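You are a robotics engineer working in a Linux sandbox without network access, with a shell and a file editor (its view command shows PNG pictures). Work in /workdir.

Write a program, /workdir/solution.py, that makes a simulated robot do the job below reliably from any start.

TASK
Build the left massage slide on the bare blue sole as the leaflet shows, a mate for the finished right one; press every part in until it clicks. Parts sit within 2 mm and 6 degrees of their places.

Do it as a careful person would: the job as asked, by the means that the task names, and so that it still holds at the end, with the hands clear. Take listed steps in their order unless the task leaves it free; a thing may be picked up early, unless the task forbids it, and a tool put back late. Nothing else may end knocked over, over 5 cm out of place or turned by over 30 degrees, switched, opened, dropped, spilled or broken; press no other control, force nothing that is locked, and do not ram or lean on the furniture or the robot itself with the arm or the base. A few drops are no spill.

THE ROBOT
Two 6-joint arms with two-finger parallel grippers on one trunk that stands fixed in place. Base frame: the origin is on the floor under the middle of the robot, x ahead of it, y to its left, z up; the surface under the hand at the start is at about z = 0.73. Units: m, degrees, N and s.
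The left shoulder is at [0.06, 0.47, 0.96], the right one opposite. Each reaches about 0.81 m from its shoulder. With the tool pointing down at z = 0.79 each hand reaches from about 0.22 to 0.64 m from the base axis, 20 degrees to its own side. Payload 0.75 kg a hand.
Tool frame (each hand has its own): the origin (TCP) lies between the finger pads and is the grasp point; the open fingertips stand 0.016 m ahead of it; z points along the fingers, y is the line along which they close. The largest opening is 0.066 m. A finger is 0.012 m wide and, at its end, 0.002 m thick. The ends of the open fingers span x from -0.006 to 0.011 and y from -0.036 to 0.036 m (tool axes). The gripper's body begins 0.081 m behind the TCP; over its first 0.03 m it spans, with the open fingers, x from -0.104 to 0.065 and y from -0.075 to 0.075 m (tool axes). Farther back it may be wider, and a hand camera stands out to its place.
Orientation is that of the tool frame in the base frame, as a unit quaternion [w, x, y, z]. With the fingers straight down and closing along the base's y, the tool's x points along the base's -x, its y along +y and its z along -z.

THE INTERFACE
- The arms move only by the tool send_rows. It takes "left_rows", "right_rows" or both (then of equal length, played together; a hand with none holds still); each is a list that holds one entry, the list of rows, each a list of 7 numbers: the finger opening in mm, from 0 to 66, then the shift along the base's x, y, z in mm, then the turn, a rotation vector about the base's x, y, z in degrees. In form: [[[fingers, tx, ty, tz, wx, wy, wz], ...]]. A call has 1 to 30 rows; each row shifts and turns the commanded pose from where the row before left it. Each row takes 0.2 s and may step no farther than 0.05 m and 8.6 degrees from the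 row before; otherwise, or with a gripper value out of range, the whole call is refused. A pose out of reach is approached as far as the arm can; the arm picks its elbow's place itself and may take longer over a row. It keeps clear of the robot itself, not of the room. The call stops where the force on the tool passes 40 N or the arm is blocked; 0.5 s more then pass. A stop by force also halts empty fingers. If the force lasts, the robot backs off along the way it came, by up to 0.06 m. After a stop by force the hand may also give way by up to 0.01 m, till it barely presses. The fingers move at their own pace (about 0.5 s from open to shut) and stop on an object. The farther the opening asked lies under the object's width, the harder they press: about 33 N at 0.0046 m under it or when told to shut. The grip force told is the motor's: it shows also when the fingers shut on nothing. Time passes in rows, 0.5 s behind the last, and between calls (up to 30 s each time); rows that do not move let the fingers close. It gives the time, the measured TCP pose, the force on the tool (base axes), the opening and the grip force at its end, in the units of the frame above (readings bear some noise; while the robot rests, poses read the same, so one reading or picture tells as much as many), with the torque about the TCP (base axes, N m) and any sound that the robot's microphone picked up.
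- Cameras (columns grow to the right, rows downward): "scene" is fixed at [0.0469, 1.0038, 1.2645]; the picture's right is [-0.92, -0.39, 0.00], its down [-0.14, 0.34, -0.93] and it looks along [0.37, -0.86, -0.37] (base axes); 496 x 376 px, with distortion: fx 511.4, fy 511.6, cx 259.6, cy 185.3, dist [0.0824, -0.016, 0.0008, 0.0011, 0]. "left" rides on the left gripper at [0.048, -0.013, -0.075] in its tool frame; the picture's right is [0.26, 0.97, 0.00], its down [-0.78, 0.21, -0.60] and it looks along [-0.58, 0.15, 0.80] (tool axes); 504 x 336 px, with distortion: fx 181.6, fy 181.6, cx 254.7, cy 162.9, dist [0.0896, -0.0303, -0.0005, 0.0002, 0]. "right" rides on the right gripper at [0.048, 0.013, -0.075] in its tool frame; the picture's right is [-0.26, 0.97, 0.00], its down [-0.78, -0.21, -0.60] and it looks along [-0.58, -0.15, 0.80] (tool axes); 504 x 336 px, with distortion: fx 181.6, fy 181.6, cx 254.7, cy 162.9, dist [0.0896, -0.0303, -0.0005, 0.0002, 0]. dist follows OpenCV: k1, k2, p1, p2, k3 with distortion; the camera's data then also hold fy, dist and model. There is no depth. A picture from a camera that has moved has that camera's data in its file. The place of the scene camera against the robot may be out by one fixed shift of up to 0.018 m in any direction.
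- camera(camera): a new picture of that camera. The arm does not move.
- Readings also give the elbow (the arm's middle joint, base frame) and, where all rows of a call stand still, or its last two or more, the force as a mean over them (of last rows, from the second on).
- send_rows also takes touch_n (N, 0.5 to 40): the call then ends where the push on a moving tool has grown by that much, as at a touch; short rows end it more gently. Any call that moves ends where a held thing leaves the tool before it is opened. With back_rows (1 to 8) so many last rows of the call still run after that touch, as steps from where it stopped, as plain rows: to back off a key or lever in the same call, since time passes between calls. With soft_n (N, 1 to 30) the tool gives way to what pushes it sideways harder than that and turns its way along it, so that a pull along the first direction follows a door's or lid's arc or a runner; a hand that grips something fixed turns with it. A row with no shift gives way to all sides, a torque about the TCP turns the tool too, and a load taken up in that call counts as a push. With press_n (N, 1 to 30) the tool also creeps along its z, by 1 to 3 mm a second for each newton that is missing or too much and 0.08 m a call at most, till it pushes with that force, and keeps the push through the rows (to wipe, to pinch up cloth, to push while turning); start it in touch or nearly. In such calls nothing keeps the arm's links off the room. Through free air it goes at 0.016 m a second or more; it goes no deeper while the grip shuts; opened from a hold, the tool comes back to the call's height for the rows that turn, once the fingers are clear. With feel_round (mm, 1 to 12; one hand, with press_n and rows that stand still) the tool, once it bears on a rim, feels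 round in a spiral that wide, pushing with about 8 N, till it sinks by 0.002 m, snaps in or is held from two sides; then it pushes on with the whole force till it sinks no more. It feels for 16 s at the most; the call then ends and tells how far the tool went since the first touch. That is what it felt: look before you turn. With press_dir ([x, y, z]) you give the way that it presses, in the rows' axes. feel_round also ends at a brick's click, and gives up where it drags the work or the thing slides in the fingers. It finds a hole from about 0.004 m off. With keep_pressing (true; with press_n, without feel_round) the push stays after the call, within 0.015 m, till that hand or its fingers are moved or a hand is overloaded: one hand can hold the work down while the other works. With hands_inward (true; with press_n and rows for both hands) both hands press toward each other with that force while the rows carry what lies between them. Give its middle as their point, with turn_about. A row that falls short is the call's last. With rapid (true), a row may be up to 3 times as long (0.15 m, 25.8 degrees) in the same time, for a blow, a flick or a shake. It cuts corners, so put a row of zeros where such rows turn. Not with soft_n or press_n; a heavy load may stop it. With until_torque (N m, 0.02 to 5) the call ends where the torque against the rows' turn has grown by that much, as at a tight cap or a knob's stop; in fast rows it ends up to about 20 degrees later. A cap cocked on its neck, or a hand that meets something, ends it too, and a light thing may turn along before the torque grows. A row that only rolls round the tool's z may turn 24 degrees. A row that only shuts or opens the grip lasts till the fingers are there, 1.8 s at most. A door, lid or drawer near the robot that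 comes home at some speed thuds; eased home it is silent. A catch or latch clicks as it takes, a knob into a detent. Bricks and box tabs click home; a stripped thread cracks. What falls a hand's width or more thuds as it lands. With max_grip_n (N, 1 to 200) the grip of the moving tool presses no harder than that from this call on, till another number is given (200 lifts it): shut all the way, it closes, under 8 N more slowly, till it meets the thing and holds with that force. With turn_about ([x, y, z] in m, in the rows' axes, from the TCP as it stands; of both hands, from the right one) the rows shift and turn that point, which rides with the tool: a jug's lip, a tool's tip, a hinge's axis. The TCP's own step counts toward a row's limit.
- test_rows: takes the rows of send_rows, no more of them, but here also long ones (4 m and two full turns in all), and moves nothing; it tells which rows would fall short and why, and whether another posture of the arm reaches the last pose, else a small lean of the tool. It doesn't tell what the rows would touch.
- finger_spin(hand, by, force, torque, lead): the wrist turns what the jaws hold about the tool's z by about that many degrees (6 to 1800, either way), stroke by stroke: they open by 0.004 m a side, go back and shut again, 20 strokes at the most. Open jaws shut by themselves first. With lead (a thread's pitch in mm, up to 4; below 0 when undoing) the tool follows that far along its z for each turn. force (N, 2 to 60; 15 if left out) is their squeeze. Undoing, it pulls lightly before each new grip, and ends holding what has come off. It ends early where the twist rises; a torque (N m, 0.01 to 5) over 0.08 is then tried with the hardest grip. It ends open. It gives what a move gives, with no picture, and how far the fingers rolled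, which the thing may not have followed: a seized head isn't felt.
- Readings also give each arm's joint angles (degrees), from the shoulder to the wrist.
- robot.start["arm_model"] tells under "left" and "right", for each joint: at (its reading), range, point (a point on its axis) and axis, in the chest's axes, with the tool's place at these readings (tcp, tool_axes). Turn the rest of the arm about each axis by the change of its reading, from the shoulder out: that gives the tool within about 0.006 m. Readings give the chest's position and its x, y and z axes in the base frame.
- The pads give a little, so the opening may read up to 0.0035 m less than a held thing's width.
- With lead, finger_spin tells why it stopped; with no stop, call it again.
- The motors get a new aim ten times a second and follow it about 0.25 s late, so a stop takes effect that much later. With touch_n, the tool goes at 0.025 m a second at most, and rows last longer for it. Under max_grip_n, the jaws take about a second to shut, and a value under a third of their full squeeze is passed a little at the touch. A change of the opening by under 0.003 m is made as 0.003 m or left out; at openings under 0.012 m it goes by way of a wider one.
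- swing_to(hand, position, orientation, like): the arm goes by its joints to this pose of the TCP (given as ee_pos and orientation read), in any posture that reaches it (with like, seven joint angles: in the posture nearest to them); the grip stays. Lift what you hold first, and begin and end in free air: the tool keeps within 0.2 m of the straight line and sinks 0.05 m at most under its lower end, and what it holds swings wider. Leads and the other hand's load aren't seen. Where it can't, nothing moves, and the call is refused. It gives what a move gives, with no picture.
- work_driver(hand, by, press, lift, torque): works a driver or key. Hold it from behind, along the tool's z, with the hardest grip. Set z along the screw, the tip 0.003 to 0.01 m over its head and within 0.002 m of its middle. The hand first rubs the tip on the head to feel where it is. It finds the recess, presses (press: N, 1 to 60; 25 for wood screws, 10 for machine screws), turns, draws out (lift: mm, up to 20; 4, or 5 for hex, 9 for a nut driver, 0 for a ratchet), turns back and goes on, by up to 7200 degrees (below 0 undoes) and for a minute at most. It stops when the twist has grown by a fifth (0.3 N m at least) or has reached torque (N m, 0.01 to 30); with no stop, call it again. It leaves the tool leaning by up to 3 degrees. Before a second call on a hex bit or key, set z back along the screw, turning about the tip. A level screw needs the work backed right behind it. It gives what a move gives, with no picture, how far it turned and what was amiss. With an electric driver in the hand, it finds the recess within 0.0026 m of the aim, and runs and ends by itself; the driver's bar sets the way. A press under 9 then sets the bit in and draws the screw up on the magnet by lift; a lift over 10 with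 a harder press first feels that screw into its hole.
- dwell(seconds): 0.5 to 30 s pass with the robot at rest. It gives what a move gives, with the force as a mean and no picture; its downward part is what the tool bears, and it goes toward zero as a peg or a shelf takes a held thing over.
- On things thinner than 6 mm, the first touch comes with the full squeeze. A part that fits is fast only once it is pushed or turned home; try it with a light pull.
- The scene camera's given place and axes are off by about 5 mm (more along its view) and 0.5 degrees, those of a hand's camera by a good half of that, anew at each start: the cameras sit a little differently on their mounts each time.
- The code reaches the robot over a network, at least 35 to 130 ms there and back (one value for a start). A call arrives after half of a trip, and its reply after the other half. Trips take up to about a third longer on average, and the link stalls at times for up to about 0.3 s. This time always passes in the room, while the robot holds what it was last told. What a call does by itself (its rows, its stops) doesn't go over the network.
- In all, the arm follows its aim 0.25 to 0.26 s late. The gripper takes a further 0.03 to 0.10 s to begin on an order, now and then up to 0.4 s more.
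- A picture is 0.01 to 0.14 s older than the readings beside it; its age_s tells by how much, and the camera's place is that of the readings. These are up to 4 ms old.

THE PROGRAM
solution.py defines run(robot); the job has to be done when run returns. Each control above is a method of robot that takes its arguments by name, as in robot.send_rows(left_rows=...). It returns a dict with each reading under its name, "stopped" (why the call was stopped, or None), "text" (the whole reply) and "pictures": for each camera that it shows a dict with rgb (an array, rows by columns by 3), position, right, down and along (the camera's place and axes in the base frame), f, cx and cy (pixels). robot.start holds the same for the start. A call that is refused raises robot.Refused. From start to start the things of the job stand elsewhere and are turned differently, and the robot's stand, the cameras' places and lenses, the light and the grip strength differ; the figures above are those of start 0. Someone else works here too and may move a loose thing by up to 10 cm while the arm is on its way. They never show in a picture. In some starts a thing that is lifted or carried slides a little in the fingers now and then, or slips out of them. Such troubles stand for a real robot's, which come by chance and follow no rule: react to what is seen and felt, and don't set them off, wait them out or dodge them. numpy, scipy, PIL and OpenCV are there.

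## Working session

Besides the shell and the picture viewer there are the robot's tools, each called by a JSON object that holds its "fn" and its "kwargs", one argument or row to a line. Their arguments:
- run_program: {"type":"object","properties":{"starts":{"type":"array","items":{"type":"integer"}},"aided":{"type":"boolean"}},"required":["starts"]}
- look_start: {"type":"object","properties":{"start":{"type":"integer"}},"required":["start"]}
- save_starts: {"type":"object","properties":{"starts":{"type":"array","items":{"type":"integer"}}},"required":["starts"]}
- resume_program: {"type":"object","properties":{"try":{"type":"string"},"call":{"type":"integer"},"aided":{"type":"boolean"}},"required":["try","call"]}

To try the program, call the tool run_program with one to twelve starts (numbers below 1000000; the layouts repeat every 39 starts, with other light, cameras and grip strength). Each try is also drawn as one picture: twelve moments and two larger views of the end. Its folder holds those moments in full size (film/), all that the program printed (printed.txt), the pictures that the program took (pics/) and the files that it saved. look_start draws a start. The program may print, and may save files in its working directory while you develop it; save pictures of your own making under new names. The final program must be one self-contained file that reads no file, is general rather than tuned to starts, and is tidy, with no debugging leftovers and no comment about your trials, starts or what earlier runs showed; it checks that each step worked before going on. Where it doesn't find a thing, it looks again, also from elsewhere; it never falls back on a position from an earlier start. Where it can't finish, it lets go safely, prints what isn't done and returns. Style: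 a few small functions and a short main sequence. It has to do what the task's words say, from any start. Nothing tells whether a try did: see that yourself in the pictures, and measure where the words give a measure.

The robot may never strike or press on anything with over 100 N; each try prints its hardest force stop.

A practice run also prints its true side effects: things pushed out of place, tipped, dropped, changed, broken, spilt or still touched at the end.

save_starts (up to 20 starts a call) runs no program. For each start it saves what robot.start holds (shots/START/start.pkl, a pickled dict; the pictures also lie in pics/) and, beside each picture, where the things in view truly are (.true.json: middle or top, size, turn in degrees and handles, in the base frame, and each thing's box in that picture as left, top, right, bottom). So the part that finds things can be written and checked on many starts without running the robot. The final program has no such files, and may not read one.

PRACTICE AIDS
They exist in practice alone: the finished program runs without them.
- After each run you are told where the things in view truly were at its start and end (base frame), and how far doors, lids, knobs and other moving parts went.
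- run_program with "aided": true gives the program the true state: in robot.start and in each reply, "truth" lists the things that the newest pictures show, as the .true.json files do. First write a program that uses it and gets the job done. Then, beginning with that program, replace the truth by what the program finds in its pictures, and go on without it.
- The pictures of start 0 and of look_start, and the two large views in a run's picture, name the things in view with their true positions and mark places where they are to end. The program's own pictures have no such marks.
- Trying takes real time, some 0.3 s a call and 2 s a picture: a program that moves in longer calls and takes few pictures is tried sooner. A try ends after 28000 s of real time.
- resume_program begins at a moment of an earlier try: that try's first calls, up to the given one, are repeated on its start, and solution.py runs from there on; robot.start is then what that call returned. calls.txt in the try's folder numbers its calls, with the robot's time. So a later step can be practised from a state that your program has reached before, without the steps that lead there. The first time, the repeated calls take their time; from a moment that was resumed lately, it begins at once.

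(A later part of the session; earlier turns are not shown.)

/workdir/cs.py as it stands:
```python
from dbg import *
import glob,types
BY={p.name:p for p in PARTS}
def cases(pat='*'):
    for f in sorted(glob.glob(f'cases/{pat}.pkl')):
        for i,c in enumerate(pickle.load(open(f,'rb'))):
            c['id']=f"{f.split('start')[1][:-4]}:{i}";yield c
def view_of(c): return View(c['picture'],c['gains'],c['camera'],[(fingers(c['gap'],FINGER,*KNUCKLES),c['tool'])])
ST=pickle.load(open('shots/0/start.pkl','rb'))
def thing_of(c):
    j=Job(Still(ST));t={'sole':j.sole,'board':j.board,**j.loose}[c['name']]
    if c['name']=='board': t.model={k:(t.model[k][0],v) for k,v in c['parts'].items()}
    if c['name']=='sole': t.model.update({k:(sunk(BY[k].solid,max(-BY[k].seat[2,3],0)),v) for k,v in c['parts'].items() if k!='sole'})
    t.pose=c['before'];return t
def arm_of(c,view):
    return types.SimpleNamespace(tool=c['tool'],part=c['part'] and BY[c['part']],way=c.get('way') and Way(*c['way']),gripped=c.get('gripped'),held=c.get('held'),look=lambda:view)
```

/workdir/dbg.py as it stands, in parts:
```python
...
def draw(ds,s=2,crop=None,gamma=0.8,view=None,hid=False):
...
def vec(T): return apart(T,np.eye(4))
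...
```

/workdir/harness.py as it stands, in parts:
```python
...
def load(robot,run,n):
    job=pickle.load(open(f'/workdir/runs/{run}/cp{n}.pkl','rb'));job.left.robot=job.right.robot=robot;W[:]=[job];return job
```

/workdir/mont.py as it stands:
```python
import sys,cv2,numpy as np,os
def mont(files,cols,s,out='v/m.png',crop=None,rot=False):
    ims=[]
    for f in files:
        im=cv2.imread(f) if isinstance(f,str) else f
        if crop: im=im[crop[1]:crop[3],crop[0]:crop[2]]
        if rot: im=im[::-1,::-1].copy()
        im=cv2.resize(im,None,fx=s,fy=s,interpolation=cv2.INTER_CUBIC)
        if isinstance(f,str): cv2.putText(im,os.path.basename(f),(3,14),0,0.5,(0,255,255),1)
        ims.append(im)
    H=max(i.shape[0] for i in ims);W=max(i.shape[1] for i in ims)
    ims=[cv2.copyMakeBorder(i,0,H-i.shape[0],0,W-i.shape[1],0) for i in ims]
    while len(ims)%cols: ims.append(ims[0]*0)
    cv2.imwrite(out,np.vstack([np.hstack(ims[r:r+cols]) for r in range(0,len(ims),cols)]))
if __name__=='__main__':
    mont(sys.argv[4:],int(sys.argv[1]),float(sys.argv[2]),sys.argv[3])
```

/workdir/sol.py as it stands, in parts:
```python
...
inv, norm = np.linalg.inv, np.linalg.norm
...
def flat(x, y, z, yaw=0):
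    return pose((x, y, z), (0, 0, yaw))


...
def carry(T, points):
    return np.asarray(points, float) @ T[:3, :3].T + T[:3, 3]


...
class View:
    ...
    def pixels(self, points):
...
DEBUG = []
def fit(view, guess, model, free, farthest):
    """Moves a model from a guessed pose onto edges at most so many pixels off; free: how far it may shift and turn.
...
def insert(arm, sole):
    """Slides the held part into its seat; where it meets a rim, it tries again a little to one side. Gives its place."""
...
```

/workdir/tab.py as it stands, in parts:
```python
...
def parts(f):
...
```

```bash
cd /workdir; grep -A62 "== mount low strap" runs/029_start134/log.txt | cut -c1-200; echo; grep -A32 "== mount star" runs/029_start155/log.txt | cut -c1-330; echo;  grep -A28 "== mount flower" runs/029_start150/log.txt | cut -c1-260
```

```text
== mount low strap after call 469 real 1358 offsets 0.7 -0.1 0.0 -2.4 1.8 -4.0 | -0.5 -0.3 -0.2 1.9 2.4 2.3
    follow err 0.9 -2.7 16.3 -0.0 -1.5 0.8 tcp 300.9 357.3 976.3 F0  q 25.5 -16.0 123.1 -0.6 71.5 26.5
plan low strap w 34 tilt 5 q 19.9 24.5 112.8 5.5 45.9 47.7
  see low strap 389.0 -335.6 741.3 -33.1 0.3 -0.1 d100 [0.94 n544]
  see low strap 389.0 -335.6 741.3 -33.1 0.3 -0.1 d101 [0.00 n514]
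the low strap is not where it was: trying again
  match low strap 0.89 347.7 -398.6 754.1 152.2 26.7 50.6 d102 [0.90 n558]
STAND UP
  see low strap 339.7 -408.5 747.6 150.6 28.1 49.9 d103 [0.98 n337]
  see low strap 341.2 -408.5 749.3 152.6 26.3 50.9 d104 [0.88 n354]
  see low strap 342.9 -409.0 744.4 149.8 28.7 49.6 d105 [0.79 n367]
    nudge tcp 310.4 -373.3 758.0 F2 | tcp 310.1 -374.1 757.1 F4 | tcp 310.1 -373.9 756.9 F8 
    grip 0 gap 6.6 tcp 309.8 -373.9 756.1 F7 
  see low strap 342.9 -409.0 744.4 149.8 28.7 49.6 d106 [0.62 n127]
    push 0: tcp 309.7 -373.9 756.1 F5 
    grip 26 gap 25.7 tcp 309.8 -374.3 756.0 F2 
the low strap is not where it was: trying again
  match low strap 0.8 356.9 -396.8 759.1 155.9 23.3 52.2 d107 [0.81 n515]
STAND UP
  see low strap 345.5 -403.2 752.7 156.2 23.1 52.4 d108 [0.98 n237]
  see low strap 347.3 -403.4 747.7 159.3 20.2 53.6 d109 [0.89 n358]
  see low strap 349.4 -404.5 743.3 155.3 23.7 52.1 d110 [0.77 n362]
    nudge tcp 313.0 -372.4 757.2 F2 | tcp 313.0 -372.4 756.2 F8 
    grip 0 gap 6.3 tcp 313.2 -372.8 755.7 F7 
  see low strap 349.4 -404.5 743.3 155.3 23.7 52.1 d111 [0.49 n149]
    push 0: tcp 313.1 -373.1 755.8 F3 
    grip 26 gap 26.4 tcp 312.1 -373.3 755.3 F0 
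the low strap is not where it was: trying again
  match low strap 0.86 362.8 -391.8 759.1 159.2 20.3 53.5 d112 [0.87 n517]
STAND UP
  see low strap 352.0 -399.3 751.9 159.2 20.4 53.5 d113 [0.99 n241]
  see low strap 353.1 -399.3 748.9 161.2 18.5 54.2 d114 [0.86 n373]
  see low strap 355.0 -400.3 743.3 157.4 21.8 52.9 d115 [0.79 n363]
    nudge tcp 318.5 -371.2 757.2 F2 | tcp 317.0 -370.1 756.1 F5 | tcp 317.4 -369.8 755.8 F12 
    grip 0 gap 6.3 tcp 317.0 -370.1 754.2 F9 
  see low strap 355.0 -400.3 743.3 157.4 21.8 52.9 d116 [0.61 n158]
    push 0: tcp 317.2 -370.2 754.4 F6 
    grip 26 gap 26.4 tcp 317.4 -370.1 754.1 F2 
the low strap is not where it was: trying again
  match low strap 0.81 367.4 -387.4 758.3 161.0 18.6 54.1 d117 [0.82 n521]
STAND UP
  see low strap 356.3 -395.6 753.1 160.8 18.9 54.1 d118 [0.99 n237]
  see low strap 357.8 -395.9 751.4 161.6 18.1 54.4 d119 [0.88 n377]
  see low strap 359.7 -396.2 751.3 159.6 19.4 53.8 d120 [0.78 n388]
    nudge tcp 318.9 -367.6 762.0 F3 | tcp 318.4 -368.1 760.5 F3 | tcp 320.3 -366.3 758.8 F2 
    grip 0 gap 5.3 tcp 320.4 -366.3 758.7 F2 
  see low strap 359.7 -396.2 751.3 159.6 19.4 53.8 d121 [0.45 n112]
    push 0: tcp 320.6 -366.2 758.7 F3 
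    grip 26 gap 26.1 tcp 320.7 -366.2 758.7 F1 
the low strap is not where it was: trying again
  match low strap 0.88 369.7 -384.9 758.2 158.8 20.7 53.4 d122 [0.89 n508]
STAND UP
  see low strap 358.9 -393.2 752.1 159.3 20.3 53.6 d123 [0.99 n244]
  see low strap 360.7 -393.5 746.6 158.7 20.8 53.4 d124 [0.91 n348]
  see low strap 362.7 -394.2 743.2 157.7 21.5 53.1 d125 [0.83 n367]
    nudge tcp 323.9 -363.0 757.2 F4 | tcp 324.9 -363.7 756.4 F8 
    grip 0 gap 5.9 tcp 325.0 -363.7 755.7 F5 
  see low strap 362.7 -394.2 743.2 157.7 21.5 53.1 d126 [0.53 n187]
    push 0: tcp 325.0 -363.7 755.9 F3 
    grip 26 gap 26.1 tcp 325.0 -363.6 755.9 F1 
the low strap is not where it was: trying again
  match low strap 0.88 374.3 -381.0 758.9 157.0 22.3 52.7 d127 [0.88 n518]
STAND UP

== mount star after call 595 real 1631 offsets 1.1 0.3 -0.1 -3.9 2.3 0.8 | 0.2 -0.1 0.0 -0.8 -1.8 3.1
plan star w 24 tilt 15 q 45.1 46.7 76.6 -17.9 52.7 80.2
  turn star 0.1
  see board 429.5 223.8 741.4 24.4 -0.2 0.1 d121 [0.98 n558]
  turn star -0.5
  see board 429.2 223.5 741.6 24.5 -0.0 0.1 d122 [0.96 n434]
  turn star 0.5
  see board 429.2 223.5 741.5 24.4 0.0 0.2 d123 [0.95 n421]
    nudge tcp 466.5 130.6 763.3 F2 | tcp 466.9 130.3 762.1 F2 | tcp 467.0 130.9 760.7 F2 
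    grip 0 gap 22.4 tcp 467.0 130.8 760.5 F2 
  turn star -1.5
  see board 429.0 223.2 741.5 24.5 0.0 0.2 d124 [0.98 n318]
  see sole 390.0 -25.3 750.3 -92.8 -0.2 0.3 d125 [0.92 n64] [0.93 n1351] rel 1.9 1.8 46.8 -2.4 1.2 0.7 | slip -0.4 0.1 0.1 -0.0 -0.0 0.5
  see sole 390.2 -25.0 750.6 -92.8 -0.3 0.1 d126 [0.92 n65] [0.92 n65] rel -0.4 2.2 25.8 -0.0 -0.1 0.3 | slip -0.4 0.1 0.1 -0.0 0.1 0.7
  see sole 390.0 -25.1 750.4 -92.8 -0.2 0.2 d127 [0.92 n64] [0.92 n64] rel -0.5 -1.6 14.1 -0.2 -0.1 0.5 | slip -0.4 0.1 0.2 0.0 -0.1 1.0
    nudge -0.8 -1.8 8.7 F2 | 0.2 0.6 8.8 F2 | -0.1 -0.1 6.4 F1 | 0.5 -1.1 6.3 F1 | 0.2 -0.8 5.9 F2 | -0.3 0.4 5.1 F2 | -0.3 0.3 4.8 F3 | -0.8 -1.1 1.1 F1 
    push 8: -0.5 -1.1 0.6 F11 | 14: -0.6 -1.3 0.1 F14 | 20: -0.7 -1.1 -0.9 F18 heard: snap| 0: -2.5 -2.3 -0.6 F3 
    grip 33 gap 32.8 tcp 371.1 -16.3 824.5 F2 
DONE star
== move_sole  after call 628 real 1734 offsets 1.1 0.3 -0.1 -3.9 2.3 0.8 | 0.2 -0.1 0.0 -0.8 -1.8 3.1
    follow err 2.6 -2.8 19.0 1.6 -1.6 -0.2 tcp 302.6 357.2 979.0 F-2  q 26.5 -15.4 122.1 -2.2 72.6 26.9
plan tall strap w 34 tilt 0 q 55.0 48.3 60.7 0.0 71.0 -32.2
    follow err -6.6 -2.5 -15.2 -1.4 1.1 0.4 tcp 367.3 -23.7 870.0 F-0  q 55.5 45.1 56.5 -0.1 80.3 -32.1
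  see sole 390.0 -25.1 750.4 -92.8 -0.2 0.2 d128 [0.00 n1847]
the sole is not where it was: trying again
  match sole 0 390.0 -25.1 750.4 -92.8 -0.2 0.2 d129 [0.00 n16]
  match sole 0 390.0 -25.1 750.4 -92.8 -0.2 0.2 d130 [0.00 n27]
  match sole 0 390.0 -25.1 750.4 -92.8 -0.2 0.2 d131 [0.00 n4]
  match sole 0 390.0 -25.1 750.4 -92.8 -0.2 0.2 d132 [0.00 n24]
  match sole 0 390.0 -25.1 750.4 -92.8 -0.2 0.2 d133 [0.00 n21]
  match sole 0 390.0 -25.1 750.4 -92.8 -0.2 0.2 d134 [0.00 n16]
the sole is not to be found: trying again
  match sole 0 390.0 -25.1 750.4 -92.8 -0.2 0.2 d135 [0.00 n13]

== mount flower after call 534 real 1529 offsets 0.1 0.1 -0.2 -0.4 -0.0 -4.3 | -0.2 -0.2 -0.0 0.8 -0.5 5.1
plan flower w 24 tilt 5 q 46.5 50.2 68.4 -5.4 59.5 69.1
    follow err -4.6 3.6 -13.0 1.3 1.2 -0.4 tcp 438.6 93.7 817.4 F1  q 46.6 45.1 67.0 -5.0 67.7 67.9
  turn flower 0.0
  see board 455.2 201.4 741.9 19.6 0.1 0.1 d114 [0.98 n624]
  turn flower 0.6
  see board 455.4 201.2 742.1 19.6 0.1 0.1 d115 [0.99 n596]
  turn flower 0.1
  see board 455.4 201.5 741.8 19.6 0.0 0.1 d116 [0.98 n564]
    nudge tcp 442.2 90.8 763.9 F3 | tcp 441.0 91.8 760.7 F2 | tcp 440.8 92.0 759.1 F2 | tcp 441.8 90.6 758.9 F2 
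    grip 0 gap 21.7 tcp 442.2 90.2 758.6 F2 
  turn flower 0.4
  see board 455.2 201.2 741.9 19.7 0.1 0.0 d117 [0.98 n46]
  see sole 385.5 -31.8 750.0 -91.7 -0.4 0.1 d118 [0.17 n47] [0.91 n1243] rel -1.5 5.3 48.4 -3.0 0.9 -1.5 | slip -0.7 0.1 -0.5 0.0 0.1 -0.4
  see sole 385.3 -31.7 750.3 -91.7 -0.4 -0.0 d119 [0.11 n47] [0.88 n1071] rel 0.2 2.2 23.4 -0.0 -0.2 -0.4 | slip -0.8 -0.1 -0.6 0.0 0.0 -0.4
  see sole 385.3 -31.9 750.1 -91.7 -0.3 -0.2 d120 [0.13 n45] [0.87 n1102] rel -1.3 -0.8 12.7 -0.2 -0.1 -0.1 | slip -0.6 0.1 -0.3 0.0 0.0 -0.7
    nudge -0.9 -1.2 12.3 F2 | 0.1 -0.8 9.3 F2 | -0.0 -0.9 9.1 F2 | -0.5 0.0 8.7 F2 | -0.5 -0.1 8.5 F2 | 0.7 0.2 6.1 F2 | -0.8 -0.6 5.9 F3 | -0.9 -0.5 3.5 F3 | -1.2 -0.4 1.8 F1 
    push 8: -0.4 -0.4 1.0 F9 | 14: -0.6 -0.3 -0.3 F15 heard: snap| 0: -2.3 -1.0 -0.1 F1 
    grip 33 gap 32.9 tcp 321.6 -28.8 809.8 F0 
DONE flower
== mount star after call 569 real 1626 offsets 0.1 0.1 -0.2 -0.4 -0.0 -4.3 | -0.2 -0.2 -0.0 0.8 -0.5 5.1
plan star w 24 tilt 20 q 47.1 50.6 69.6 -22.8 53.8 79.4
  turn star 0.5
  see board 455.4 200.8 741.9 19.6 0.0 0.2 d121 [0.99 n101]
  turn star -0.3
  see board 455.4 200.8 741.8 19.6 0.0 0.2 d122 [1.00 n100]
  turn star -0.3
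  see board 455.5 201.3 741.7 19.6 0.1 0.2 d123 [0.98 n404]
    nudge tcp 484.2 106.6 760.4 F2 
```

```bash
cd /workdir && export OMP_NUM_THREADS=1; python - <<'E'
from mont import mont
import glob
fs=[glob.glob(f'runs/029_start134/d{n}_*')[0] for n in (100,101,102,103,105,106)]
mont(fs,2,0.8)
import shutil;shutil.copy('v/m.png','v/a.png')
fs=[glob.glob(f'runs/029_start150/d{n}_*')[0] for n in (116,117,118,120)]
mont(fs,2,0.8);shutil.copy('v/m.png','v/b.png')
E
(timeout 550 python collect.py sol_v5 runs/029_start134 runs/029_start150 runs/029_start155 runs/029_start148 runs/029_start145 runs/029_start140 & timeout 550 python collect.py sol_v5 runs/029_start146 runs/029_start151 runs/029_start152 runs/029_start157 runs/029_start158 runs/029_start160; wait)
```

```text
runs/029_start146 137
runs/029_start134 136
runs/029_start151 137
runs/029_start150 140
runs/029_start152 141
runs/029_start157 140
runs/029_start155 170
runs/029_start158 140
runs/029_start148 137
runs/029_start160 140
runs/029_start145 137
runs/029_start140 147
```

View /workdir/v/a.png

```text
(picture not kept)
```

View /workdir/v/b.png

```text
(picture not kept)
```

```bash
cd /workdir && diff sol.py sol_v5.py && python - <<'E'
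import pickle,numpy as np
L=pickle.load(open('runs/029_start155/log.pkl','rb'))
for i in range(621,632):
    n,k,r=L[i]
    print(i,n,[ (s,len(v[0]),v[0][-1][0]) for s,v in k.items() if s.endswith('rows')],r.get('left_ee_pos'),r.get('left_finger_gap'),r.get('left_finger_force'),r.get('left_contact_force'),r.get('stopped'))
E
grep -h -B1 "DONE star\|DONE flower" runs/029_*/log.txt | grep grip | awk '{printf "%s ",$8} END{print ""}'
for s in 145 148; do grep -A16 "== mount star" runs/029_start$s/log.txt | cut -c1-250 | tail -7; done; python tab.py 029 | grep -v cushion; python - <<'E'
import sys;sys.path.insert(0,'/workdir')
import tab,glob,collections,numpy as np
D=collections.defaultdict(list)
for f in glob.glob('/workdir/runs/02[89]*/log.txt'):
    for p in tab.parts(f): D[p['name'].split(' at')[0]].append(min(p['sup']+[1]))
for k,v in D.items(): print(k,np.sort(v)[:8])
E
```

```text
621 send_rows [('left_rows', 4, 0.0)] [0.3808, -0.0271, 0.8395] 0.0224 33.3 [-1.3, 2.3, 1.8] None
622 send_rows [('left_rows', 3, 0.0)] [0.3796, -0.0267, 0.8358] 0.0224 33.1 [-6.3, 8.3, 0.4] None
623 send_rows [('left_rows', 7, 0.0)] [0.3796, -0.027, 0.8353] 0.0224 32.8 [-0.1, 0.9, 10.6] None
624 send_rows [('left_rows', 7, 0.0)] [0.3795, -0.0269, 0.8348] 0.0224 33.2 [-3.5, 4.6, 14.3] None
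625 send_rows [('left_rows', 7, 0.0)] [0.3796, -0.0269, 0.8338] 0.0224 32.9 [1.0, -2.4, 19.3] None
626 send_rows [('left_rows', 7, 0.0)] [0.3786, -0.0252, 0.834] 0.0224 33.4 [4.9, -7.4, 6.5] None
627 send_rows [('left_rows', 4, 33.0)] [0.378, -0.0231, 0.8312] 0.0328 30.7 [1.1, 1.3, -0.1] None
628 send_rows [('left_rows', 11, 33.0)] [0.3743, -0.0112, 0.8636] 0.0328 30.9 [6.0, -8.4, -6.4] None
629 send_rows [('left_rows', 16, 33.0)] [0.3059, 0.3471, 0.9803] 0.0328 31.1 [5.3, -2.1, -2.8] None
630 send_rows [('right_rows', 16, 56.0)] [0.305, 0.3479, 0.98] 0.0328 31.2 [5.3, -2.2, -2.2] None
631 camera [] None None None None None
812.2 827.4 811.3 827.5 811.4 826.7 812.3 826.6 809.8 827.5 811.3 826.7 811.5 825.8 812.2 824.5 813.2 828.3 811.8 828.3 811.0 827.1 
  turn star -2.5
  see board 477.5 179.0 741.8 25.2 -0.1 0.3 d124 [0.94 n65]
  see sole 390.6 -40.7 750.5 -94.0 -0.2 0.2 d125 [0.78 n69] [0.87 n1212] rel 2.0 0.2 53.6 -2.7 -0.7 0.6 | slip 0.7 -0.1 0.1 0.1 -0.2 0.7
  see sole 390.8 -40.5 750.3 -93.9 -0.2 0.2 d126 [0.83 n70] [0.85 n1198] rel -1.6 2.2 24.6 0.1 0.2 -0.2 | slip 0.6 -0.2 0.2 0.1 -0.3 0.4
  see sole 390.9 -40.5 750.2 -93.9 -0.3 -0.0 d127 [0.83 n69] [0.83 n69] rel 0.5 -0.2 12.8 -0.4 0.1 -0.2 | slip 0.7 -0.2 0.2 0.1 -0.3 0.2
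    nudge 0.8 0.8 11.3 F3 | 0.3 0.2 10.2 F3 | -2.2 -1.9 5.9 F2 | 0.2 -1.0 6.1 F2 | -0.2 -1.1 5.0 F3 | -0.1 -1.1 4.9 F4 | 1.1 0.3 2.1 F2 
    push 8: 0.6 0.1 0.4 F7 | 14: 0.1 0.2 -1.0 F13 | 20: 0.4 0.2 -2.0 F18 heard: snap| 0: 0.2 0.1 -1.8 F3 | 0: -0.0 0.6 -1.6 F-1 
  turn star -1.4
  see board 492.6 187.0 741.4 19.6 -0.0 0.3 d124 [0.98 n61]
  see sole 403.6 -44.8 750.1 -91.7 -0.2 0.1 d125 [0.61 n69] [0.87 n1263] rel 1.8 0.6 51.8 -2.9 0.8 -0.1 | slip 1.1 -0.8 0.2 0.0 -0.2 -1.0
  see sole 403.8 -44.4 749.7 -91.7 -0.2 0.1 d126 [0.61 n69] [0.87 n1224] rel 0.1 2.6 27.0 0.4 -0.1 0.1 | slip 1.1 -0.8 0.2 0.0 -0.2 -0.8
  see sole 403.7 -44.5 749.8 -91.5 -0.3 0.1 d127 [0.51 n67] [0.83 n1246] rel -0.4 -2.6 11.4 -0.5 0.2 0.6 | slip 1.1 -0.7 0.1 0.0 -0.2 -0.2
    nudge -0.9 -0.6 10.6 F2 | 0.4 -0.3 9.8 F2 | -0.6 -1.1 6.3 F2 | -0.6 -0.5 5.1 F2 | -0.5 -0.4 5.0 F3 | 1.2 1.2 5.3 F4 | -0.2 0.3 3.9 F3 | 0.1 0.5 2.4 F2 
    push 8: -0.3 -0.1 0.9 F6 | 14: -0.4 0.1 -0.7 F14 | 20: -0.4 0.5 -1.4 F20 heard: snap| 0: -0.8 -0.0 -1.6 F6 | 0: -0.6 -0.1 -1.7 F0 
runs/029_start134/log.txt
runs/029_start140/log.txt
   arch pad 54 20 tries 2 15 sup [1.0, 0.99, 1.0] slip [0.3, -0.3, -1.0, 0.4, 0.0, 10.1] [0.2, -0.4, -0.9, -0.4, -0.0, 10.1] ('-0.3', '0.5', '0.1') 18 Dpad
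   star 24 20 tries 2 25 sup [0.94, 0.96, 0.94] slip [0.2, 0.3, -0.3, 0.1, -0.2, 0.3] [0.3, 0.4, -0.4, 0.2, -0.3, 0.1] ('-0.0', '-0.2', '-0.3') 15 Dstar
runs/029_start145/log.txt
   toe ridge 52 25 tries 1 8 sup [0.99, 0.94, 0.97] slip [0.0, 0.3, 0.4, -0.9, 0.0, 0.4] [-0.0, 0.7, 0.7, -1.0, 0.0, 0.4] ('-0.5', '-1.0', '1.1') 17 Dridge
   green stud at 20, 50 17 30 tries 1 14 sup [0.87, 0.79, 0.91] slip [1.4, 0.1, -0.0, 0.2, -0.4, -0.0] [1.4, 0.1, 0.0, 0.2, -0.3, -0.0] ('-1.7', '-1.1', '-1.0') 13 D50
runs/029_start146/log.txt
   arch pad 54 20 tries 1 11 sup [1.0, 1.0, 1.0] slip [-0.2, 0.2, 0.0, 0.4, 0.0, 0.1] [-0.2, 0.3, 0.4, -0.8, 0.1, -0.0] ('-0.9', '1.5', '0.3') 20 Dpad
runs/029_start148/log.txt
   toe ridge 15 25 tries 1 11 sup [0.79, 0.55, 0.63] slip [-0.6, -0.2, -1.5, -0.0, -0.3, 0.1] [-0.7, -0.0, -1.5, 0.0, -0.2, 0.5] ('0.1', '0.5', '2.1') 25 Dridge
   green stud at 20, -1 17 25 tries 1 8 sup [0.98, 0.96, 0.8] slip [-0.2, -0.2, -2.1, -0.5, 0.1, -0.0] [-0.2, 0.2, -1.5, -0.3, 0.1, -0.0] ('-1.7', '-0.4', '1.1') 13 D-10
   star 24 25 tries 1 8 sup [0.61, 0.61, 0.51] slip [1.1, -0.8, 0.2, 0.0, -0.2, -1.0] [1.1, -0.7, 0.1, 0.0, -0.2, -0.2] ('-0.4', '0.5', '-1.4') 20 Dstar
runs/029_start150/log.txt
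   flower 24 5 tries 1 9 sup [0.17, 0.11, 0.13] slip [-0.7, 0.1, -0.5, 0.0, 0.1, -0.4] [-0.6, 0.1, -0.3, 0.0, 0.0, -0.7] ('-0.6', '-0.3', '-0.3') 15 Dflower
   star 24 20 tries 2 20 sup [0.82, 0.88, 0.78] slip [-0.1, 0.2, 0.2, -0.0, -0.0, 0.5] [-0.2, 0.2, 0.3, -0.1, 0.0, 0.4] ('-0.4', '0.5', '-0.7') 18 Dstar
runs/029_start151/log.txt
runs/029_start152/log.txt
   arch pad 54 20 tries 1 13 sup [1.0, 1.0, 1.0] slip [-0.2, -0.1, -0.2, 0.6, -0.0, -0.2] [-0.1, -0.1, -0.1, -0.1, -0.0, -0.2] ('0.0', '1.2', '-0.2') 17 Dpad
   star 24 15 tries 2 16 sup [0.97, 0.95, 0.92] slip [-0.1, -0.3, 0.2, 0.0, -0.0, -0.2] [0.0, -0.1, -0.0, 0.0, -0.0, -0.5] ('-0.9', '-0.6', '-0.5') 15 Dstar
runs/029_start155/log.txt
   green stud at 20, 50 17 25 tries 1 11 sup [0.84, 0.87, 0.87] slip [1.4, 0.2, -0.2, 0.2, -0.5, -0.0] [1.3, 0.0, -0.1, 0.2, -0.4, -0.0] ('-1.6', '-1.0', '-0.9') 14 D50
runs/029_start157/log.txt
   red stud at -28, -75 17 0 tries 2 11 sup [0.97, 0.9, 0.93] slip [0.1, 0.3, 0.2, 0.1, 0.1, 0.0] [-0.1, 0.4, 0.6, 0.1, 0.1, 0.0] ('-0.5', '-0.5', '1.8') 14 D-75
runs/029_start158/log.txt
   toe ridge 15 15 tries 1 8 sup [1.0, 1.0, 1.0] slip [-0.4, -0.5, -1.7, -0.1, 0.6, 0.1] [-0.3, -0.4, -1.9, 0.0, 0.2, 0.2] ('-0.9', '-0.6', '1.0') 19 Dridge
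   arch pad 54 20 tries 1 10 sup [1.0, 1.0, 1.0] slip [-0.2, -0.2, -0.8, -0.0, -0.0, -9.2] [-0.2, 0.3, -0.2, -1.0, 0.1, -9.5] ('-0.7', '1.2', '0.3') 20 Dpad
   star 24 15 tries 1 9 sup [0.93, 0.96, 0.93] slip [-1.6, -1.6, -0.2, -0.1, 0.1, 1.2] [-1.5, -1.6, -0.3, -0.0, 0.1, 1.1] ('0.1', '-0.2', '-1.0') 18 Dstar
runs/029_start160/log.txt
   toe ridge 15 25 tries 1 14 sup [0.7, 0.63, 0.57] slip [0.7, -0.4, 0.1, -0.1, 0.1, 0.2] [1.3, -0.3, -0.9, 0.0, -0.1, 0.6] ('-2.3', '-0.1', '-0.6') 19 Dridge
   arch pad 54 30 tries 1 8 sup [0.99, 1.0, 0.91] slip [-0.1, -0.5, -0.3, 0.0, -0.0, -0.3] [-0.1, -0.5, -0.2, -0.7, 0.2, -0.3] ('-0.0', '0.9', '0.2') 19 Dpad
   yellow stud at -28,  17 10 tries 2 22 sup [0.87, 0.92, 0.89] slip [0.5, -0.5, -0.3, -0.0, -0.1, -0.0] [0.1, -0.4, 0.3, -0.0, 0.2, 0.0] ('-1.6', '0.2', '-0.9') 20 D-44
heel cushion [0.66 0.68 0.71 0.73 0.74 0.74 0.75 0.75]
toe ridge [0.55 0.57 0.57 0.58 0.64 0.64 0.78 0.8 ]
arch pad [0.91 0.96 0.96 0.96 0.97 0.97 0.98 0.98]
red stud [0.72 0.74 0.74 0.74 0.75 0.75 0.75 0.77]
yellow stud [0.65 0.66 0.71 0.73 0.75 0.75 0.75 0.76]
green stud [0.69 0.76 0.76 0.78 0.78 0.78 0.79 0.79]
low strap [0.92 0.92 0.93 0.94 0.94 0.95 0.95 0.95]
tall strap [0.86 0.87 0.88 0.88 0.88 0.89 0.89 0.89]
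flower [0.11 0.89 0.89 0.91 0.91 0.93 0.93 0.94]
star [0.51 0.57 0.75 0.76 0.78 0.79 0.88 0.88]
```

```bash
cd /workdir && cat > q7.py <<'E'
from cs import *
import sol
ims=[]
for run,name in ('145','star'),('148','star'),('133','star'),('157','star'),('150','flower'),('123','flower'):
    C=[c for c in cases('02[89]_start'+run) if c['part']==name and c['kind']=='observe']
    c=C[2];v=view_of(c);a=arm_of(c,v);sol.DEBUG.clear()
    solid=a.part.solid
    pinch = flat(*carry(inv(a.gripped), (3, 0, 10)), a.way.yaw)
    guess, model = a.tool @ a.gripped @ pinch, {'it': (solid, inv(pinch))}
    out=[]
    for free in (1.5,.6,1.5,.5,1.2,4),(2,2,2,1,3,12),(3,3,3,3,6,20):
        s,T=fit(v,guess,model,free,6);print(run,name,free,round(s,2),vec(inv(guess)@T),sol.DEBUG[-1]['sd'])
        u,w=v.pixels(carry(guess,[[0,0,0]]))[0].astype(int)
        f=f'v/t{len(ims)}.png';cv2.imwrite(f,draw(sol.DEBUG[-1],5,crop=(u-36,w-30,u+36,w+30)));ims.append(f)
mont(ims,6,0.75)
E
python q7.py; python - <<'E'
import pickle,numpy as np,glob
for f in sorted(glob.glob('/workdir/runs/029*/log.pkl'))[:4]:
    L=pickle.load(open(f,'rb'));out=[];prev={'left':66,'right':66}
    for n,k,r in L[1:]:
        for s in 'left','right':
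            if s+'_rows' in k:
                o=k[s+'_rows'][0][-1][0]
                if prev[s]==0 and o>0: out.append(r[s+'_finger_force'])
                prev[s]=o
    print(out)
E
```

```text
145 star (1.5, 0.6, 1.5, 0.5, 1.2, 4) 0.77 [ 0.64 -0.23  0.13  0.11 -0.29  0.22] [0.7  0.21 0.62 0.48 1.   0.85]
145 star (2, 2, 2, 1, 3, 12) 0.77 [ 0.71 -0.27 -0.    0.49 -0.77  0.41] [0.86 0.27 0.85 0.91 1.65 0.96]
145 star (3, 3, 3, 3, 6, 20) 0.8 [ 0.73 -0.52 -0.01  2.24 -0.77  1.24] [0.96 0.37 1.   1.58 2.   1.11]
148 star (1.5, 0.6, 1.5, 0.5, 1.2, 4) 0.47 [ 1.09 -0.68  0.08  0.01 -0.22 -0.21] [1.01 0.25 0.94 0.49 1.14 1.42]
148 star (2, 2, 2, 1, 3, 12) 0.49 [ 0.9  -0.91  0.28  0.27 -0.92  0.39] [1.33 0.33 1.28 0.93 2.35 1.34]
148 star (3, 3, 3, 3, 6, 20) 0.49 [ 0.99 -1.04  0.1   1.31 -1.78  0.43] [1.87 0.52 1.82 1.87 3.05 1.52]
133 star (1.5, 0.6, 1.5, 0.5, 1.2, 4) 0.55 [ 0.74 -0.16  0.1  -0.    0.   -1.21] [0.87 0.21 0.77 0.48 1.08 1.07]
133 star (2, 2, 2, 1, 3, 12) 0.55 [ 0.85 -0.16 -0.    0.03 -0.09 -1.35] [1.06 0.28 1.01 0.92 1.96 1.17]
133 star (3, 3, 3, 3, 6, 20) 0.53 [ 1.15 -0.11 -0.31  0.11 -0.4  -1.42] [1.35 0.43 1.35 1.9  2.48 1.45]
157 star (1.5, 0.6, 1.5, 0.5, 1.2, 4) 0.85 [-0.25  0.28  0.29  0.   -0.02 -0.86] [0.55 0.17 0.65 0.49 1.06 0.85]
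157 star (2, 2, 2, 1, 3, 12) 0.85 [-0.23  0.3   0.26 -0.05 -0.04 -0.87] [0.6  0.19 0.72 0.91 1.8  0.92]
157 star (3, 3, 3, 3, 6, 20) 0.87 [-0.39  0.24  0.47  0.83  0.27 -0.42] [0.61 0.19 0.73 1.58 2.09 0.8 ]
150 flower (1.5, 0.6, 1.5, 0.5, 1.2, 4) 0.12 [-0.57  0.09 -0.27  0.01  0.03 -0.68] [0.72 0.39 1.17 0.5  1.19 2.75]
150 flower (2, 2, 2, 1, 3, 12) 0.12 [-1.35  0.58 -0.42  0.03  0.13 -8.45] [0.88 0.38 1.22 1.   2.9  3.41]
150 flower (3, 3, 3, 3, 6, 20) 0.31 [ -1.6    1.23  -0.41   0.04  -0.35 -16.05] [0.86 0.38 1.44 2.87 5.2  2.99]
123 flower (1.5, 0.6, 1.5, 0.5, 1.2, 4) 0.89 [-0.06 -0.1   0.07  0.01 -0.05  0.14] [0.46 0.27 0.61 0.49 1.07 1.19]
123 flower (2, 2, 2, 1, 3, 12) 0.89 [-0.12 -0.14  0.15  0.05  0.02  0.2 ] [0.57 0.39 0.9  0.95 2.07 1.39]
123 flower (3, 3, 3, 3, 6, 20) 0.89 [-0.14 -0.2   0.22  0.3   0.25  0.42] [0.68 0.51 1.16 2.14 2.78 1.8 ]
[0.1, 0.0, 0.1, 0.0, 0.1, 0.0, 0.0, 0.1, 0.2, 0.0, 0.1, 0.0, 0.1, 0.0, 0.0, 0.0, 0.0, 0.2, 0.0, 0.2, 0.1]
[0.0, 0.1, 0.1, 0.2, 0.1, 0.0, 0.1, 0.0, 0.1, 0.1, 0.1, 0.0, 0.0, 0.2, 0.1, 0.1, 0.0, 0.0, 0.0, 0.0]
[0.0, 0.1, 0.0, 0.0, 0.1, 0.0, 0.2, 0.0, 0.1, 0.0, 0.1, 0.1, 0.1, 0.5, 0.1, 0.1, 0.1, 0.0, 0.1, 0.0]
[0.0, 0.0, 0.6, 0.1, 0.1, 0.0, 0.1, 0.0, 0.0, 0.1, 0.0, 0.1, 0.0, 0.0, 0.2, 0.0, 0.1, 0.1, 0.1, 0.1]
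```

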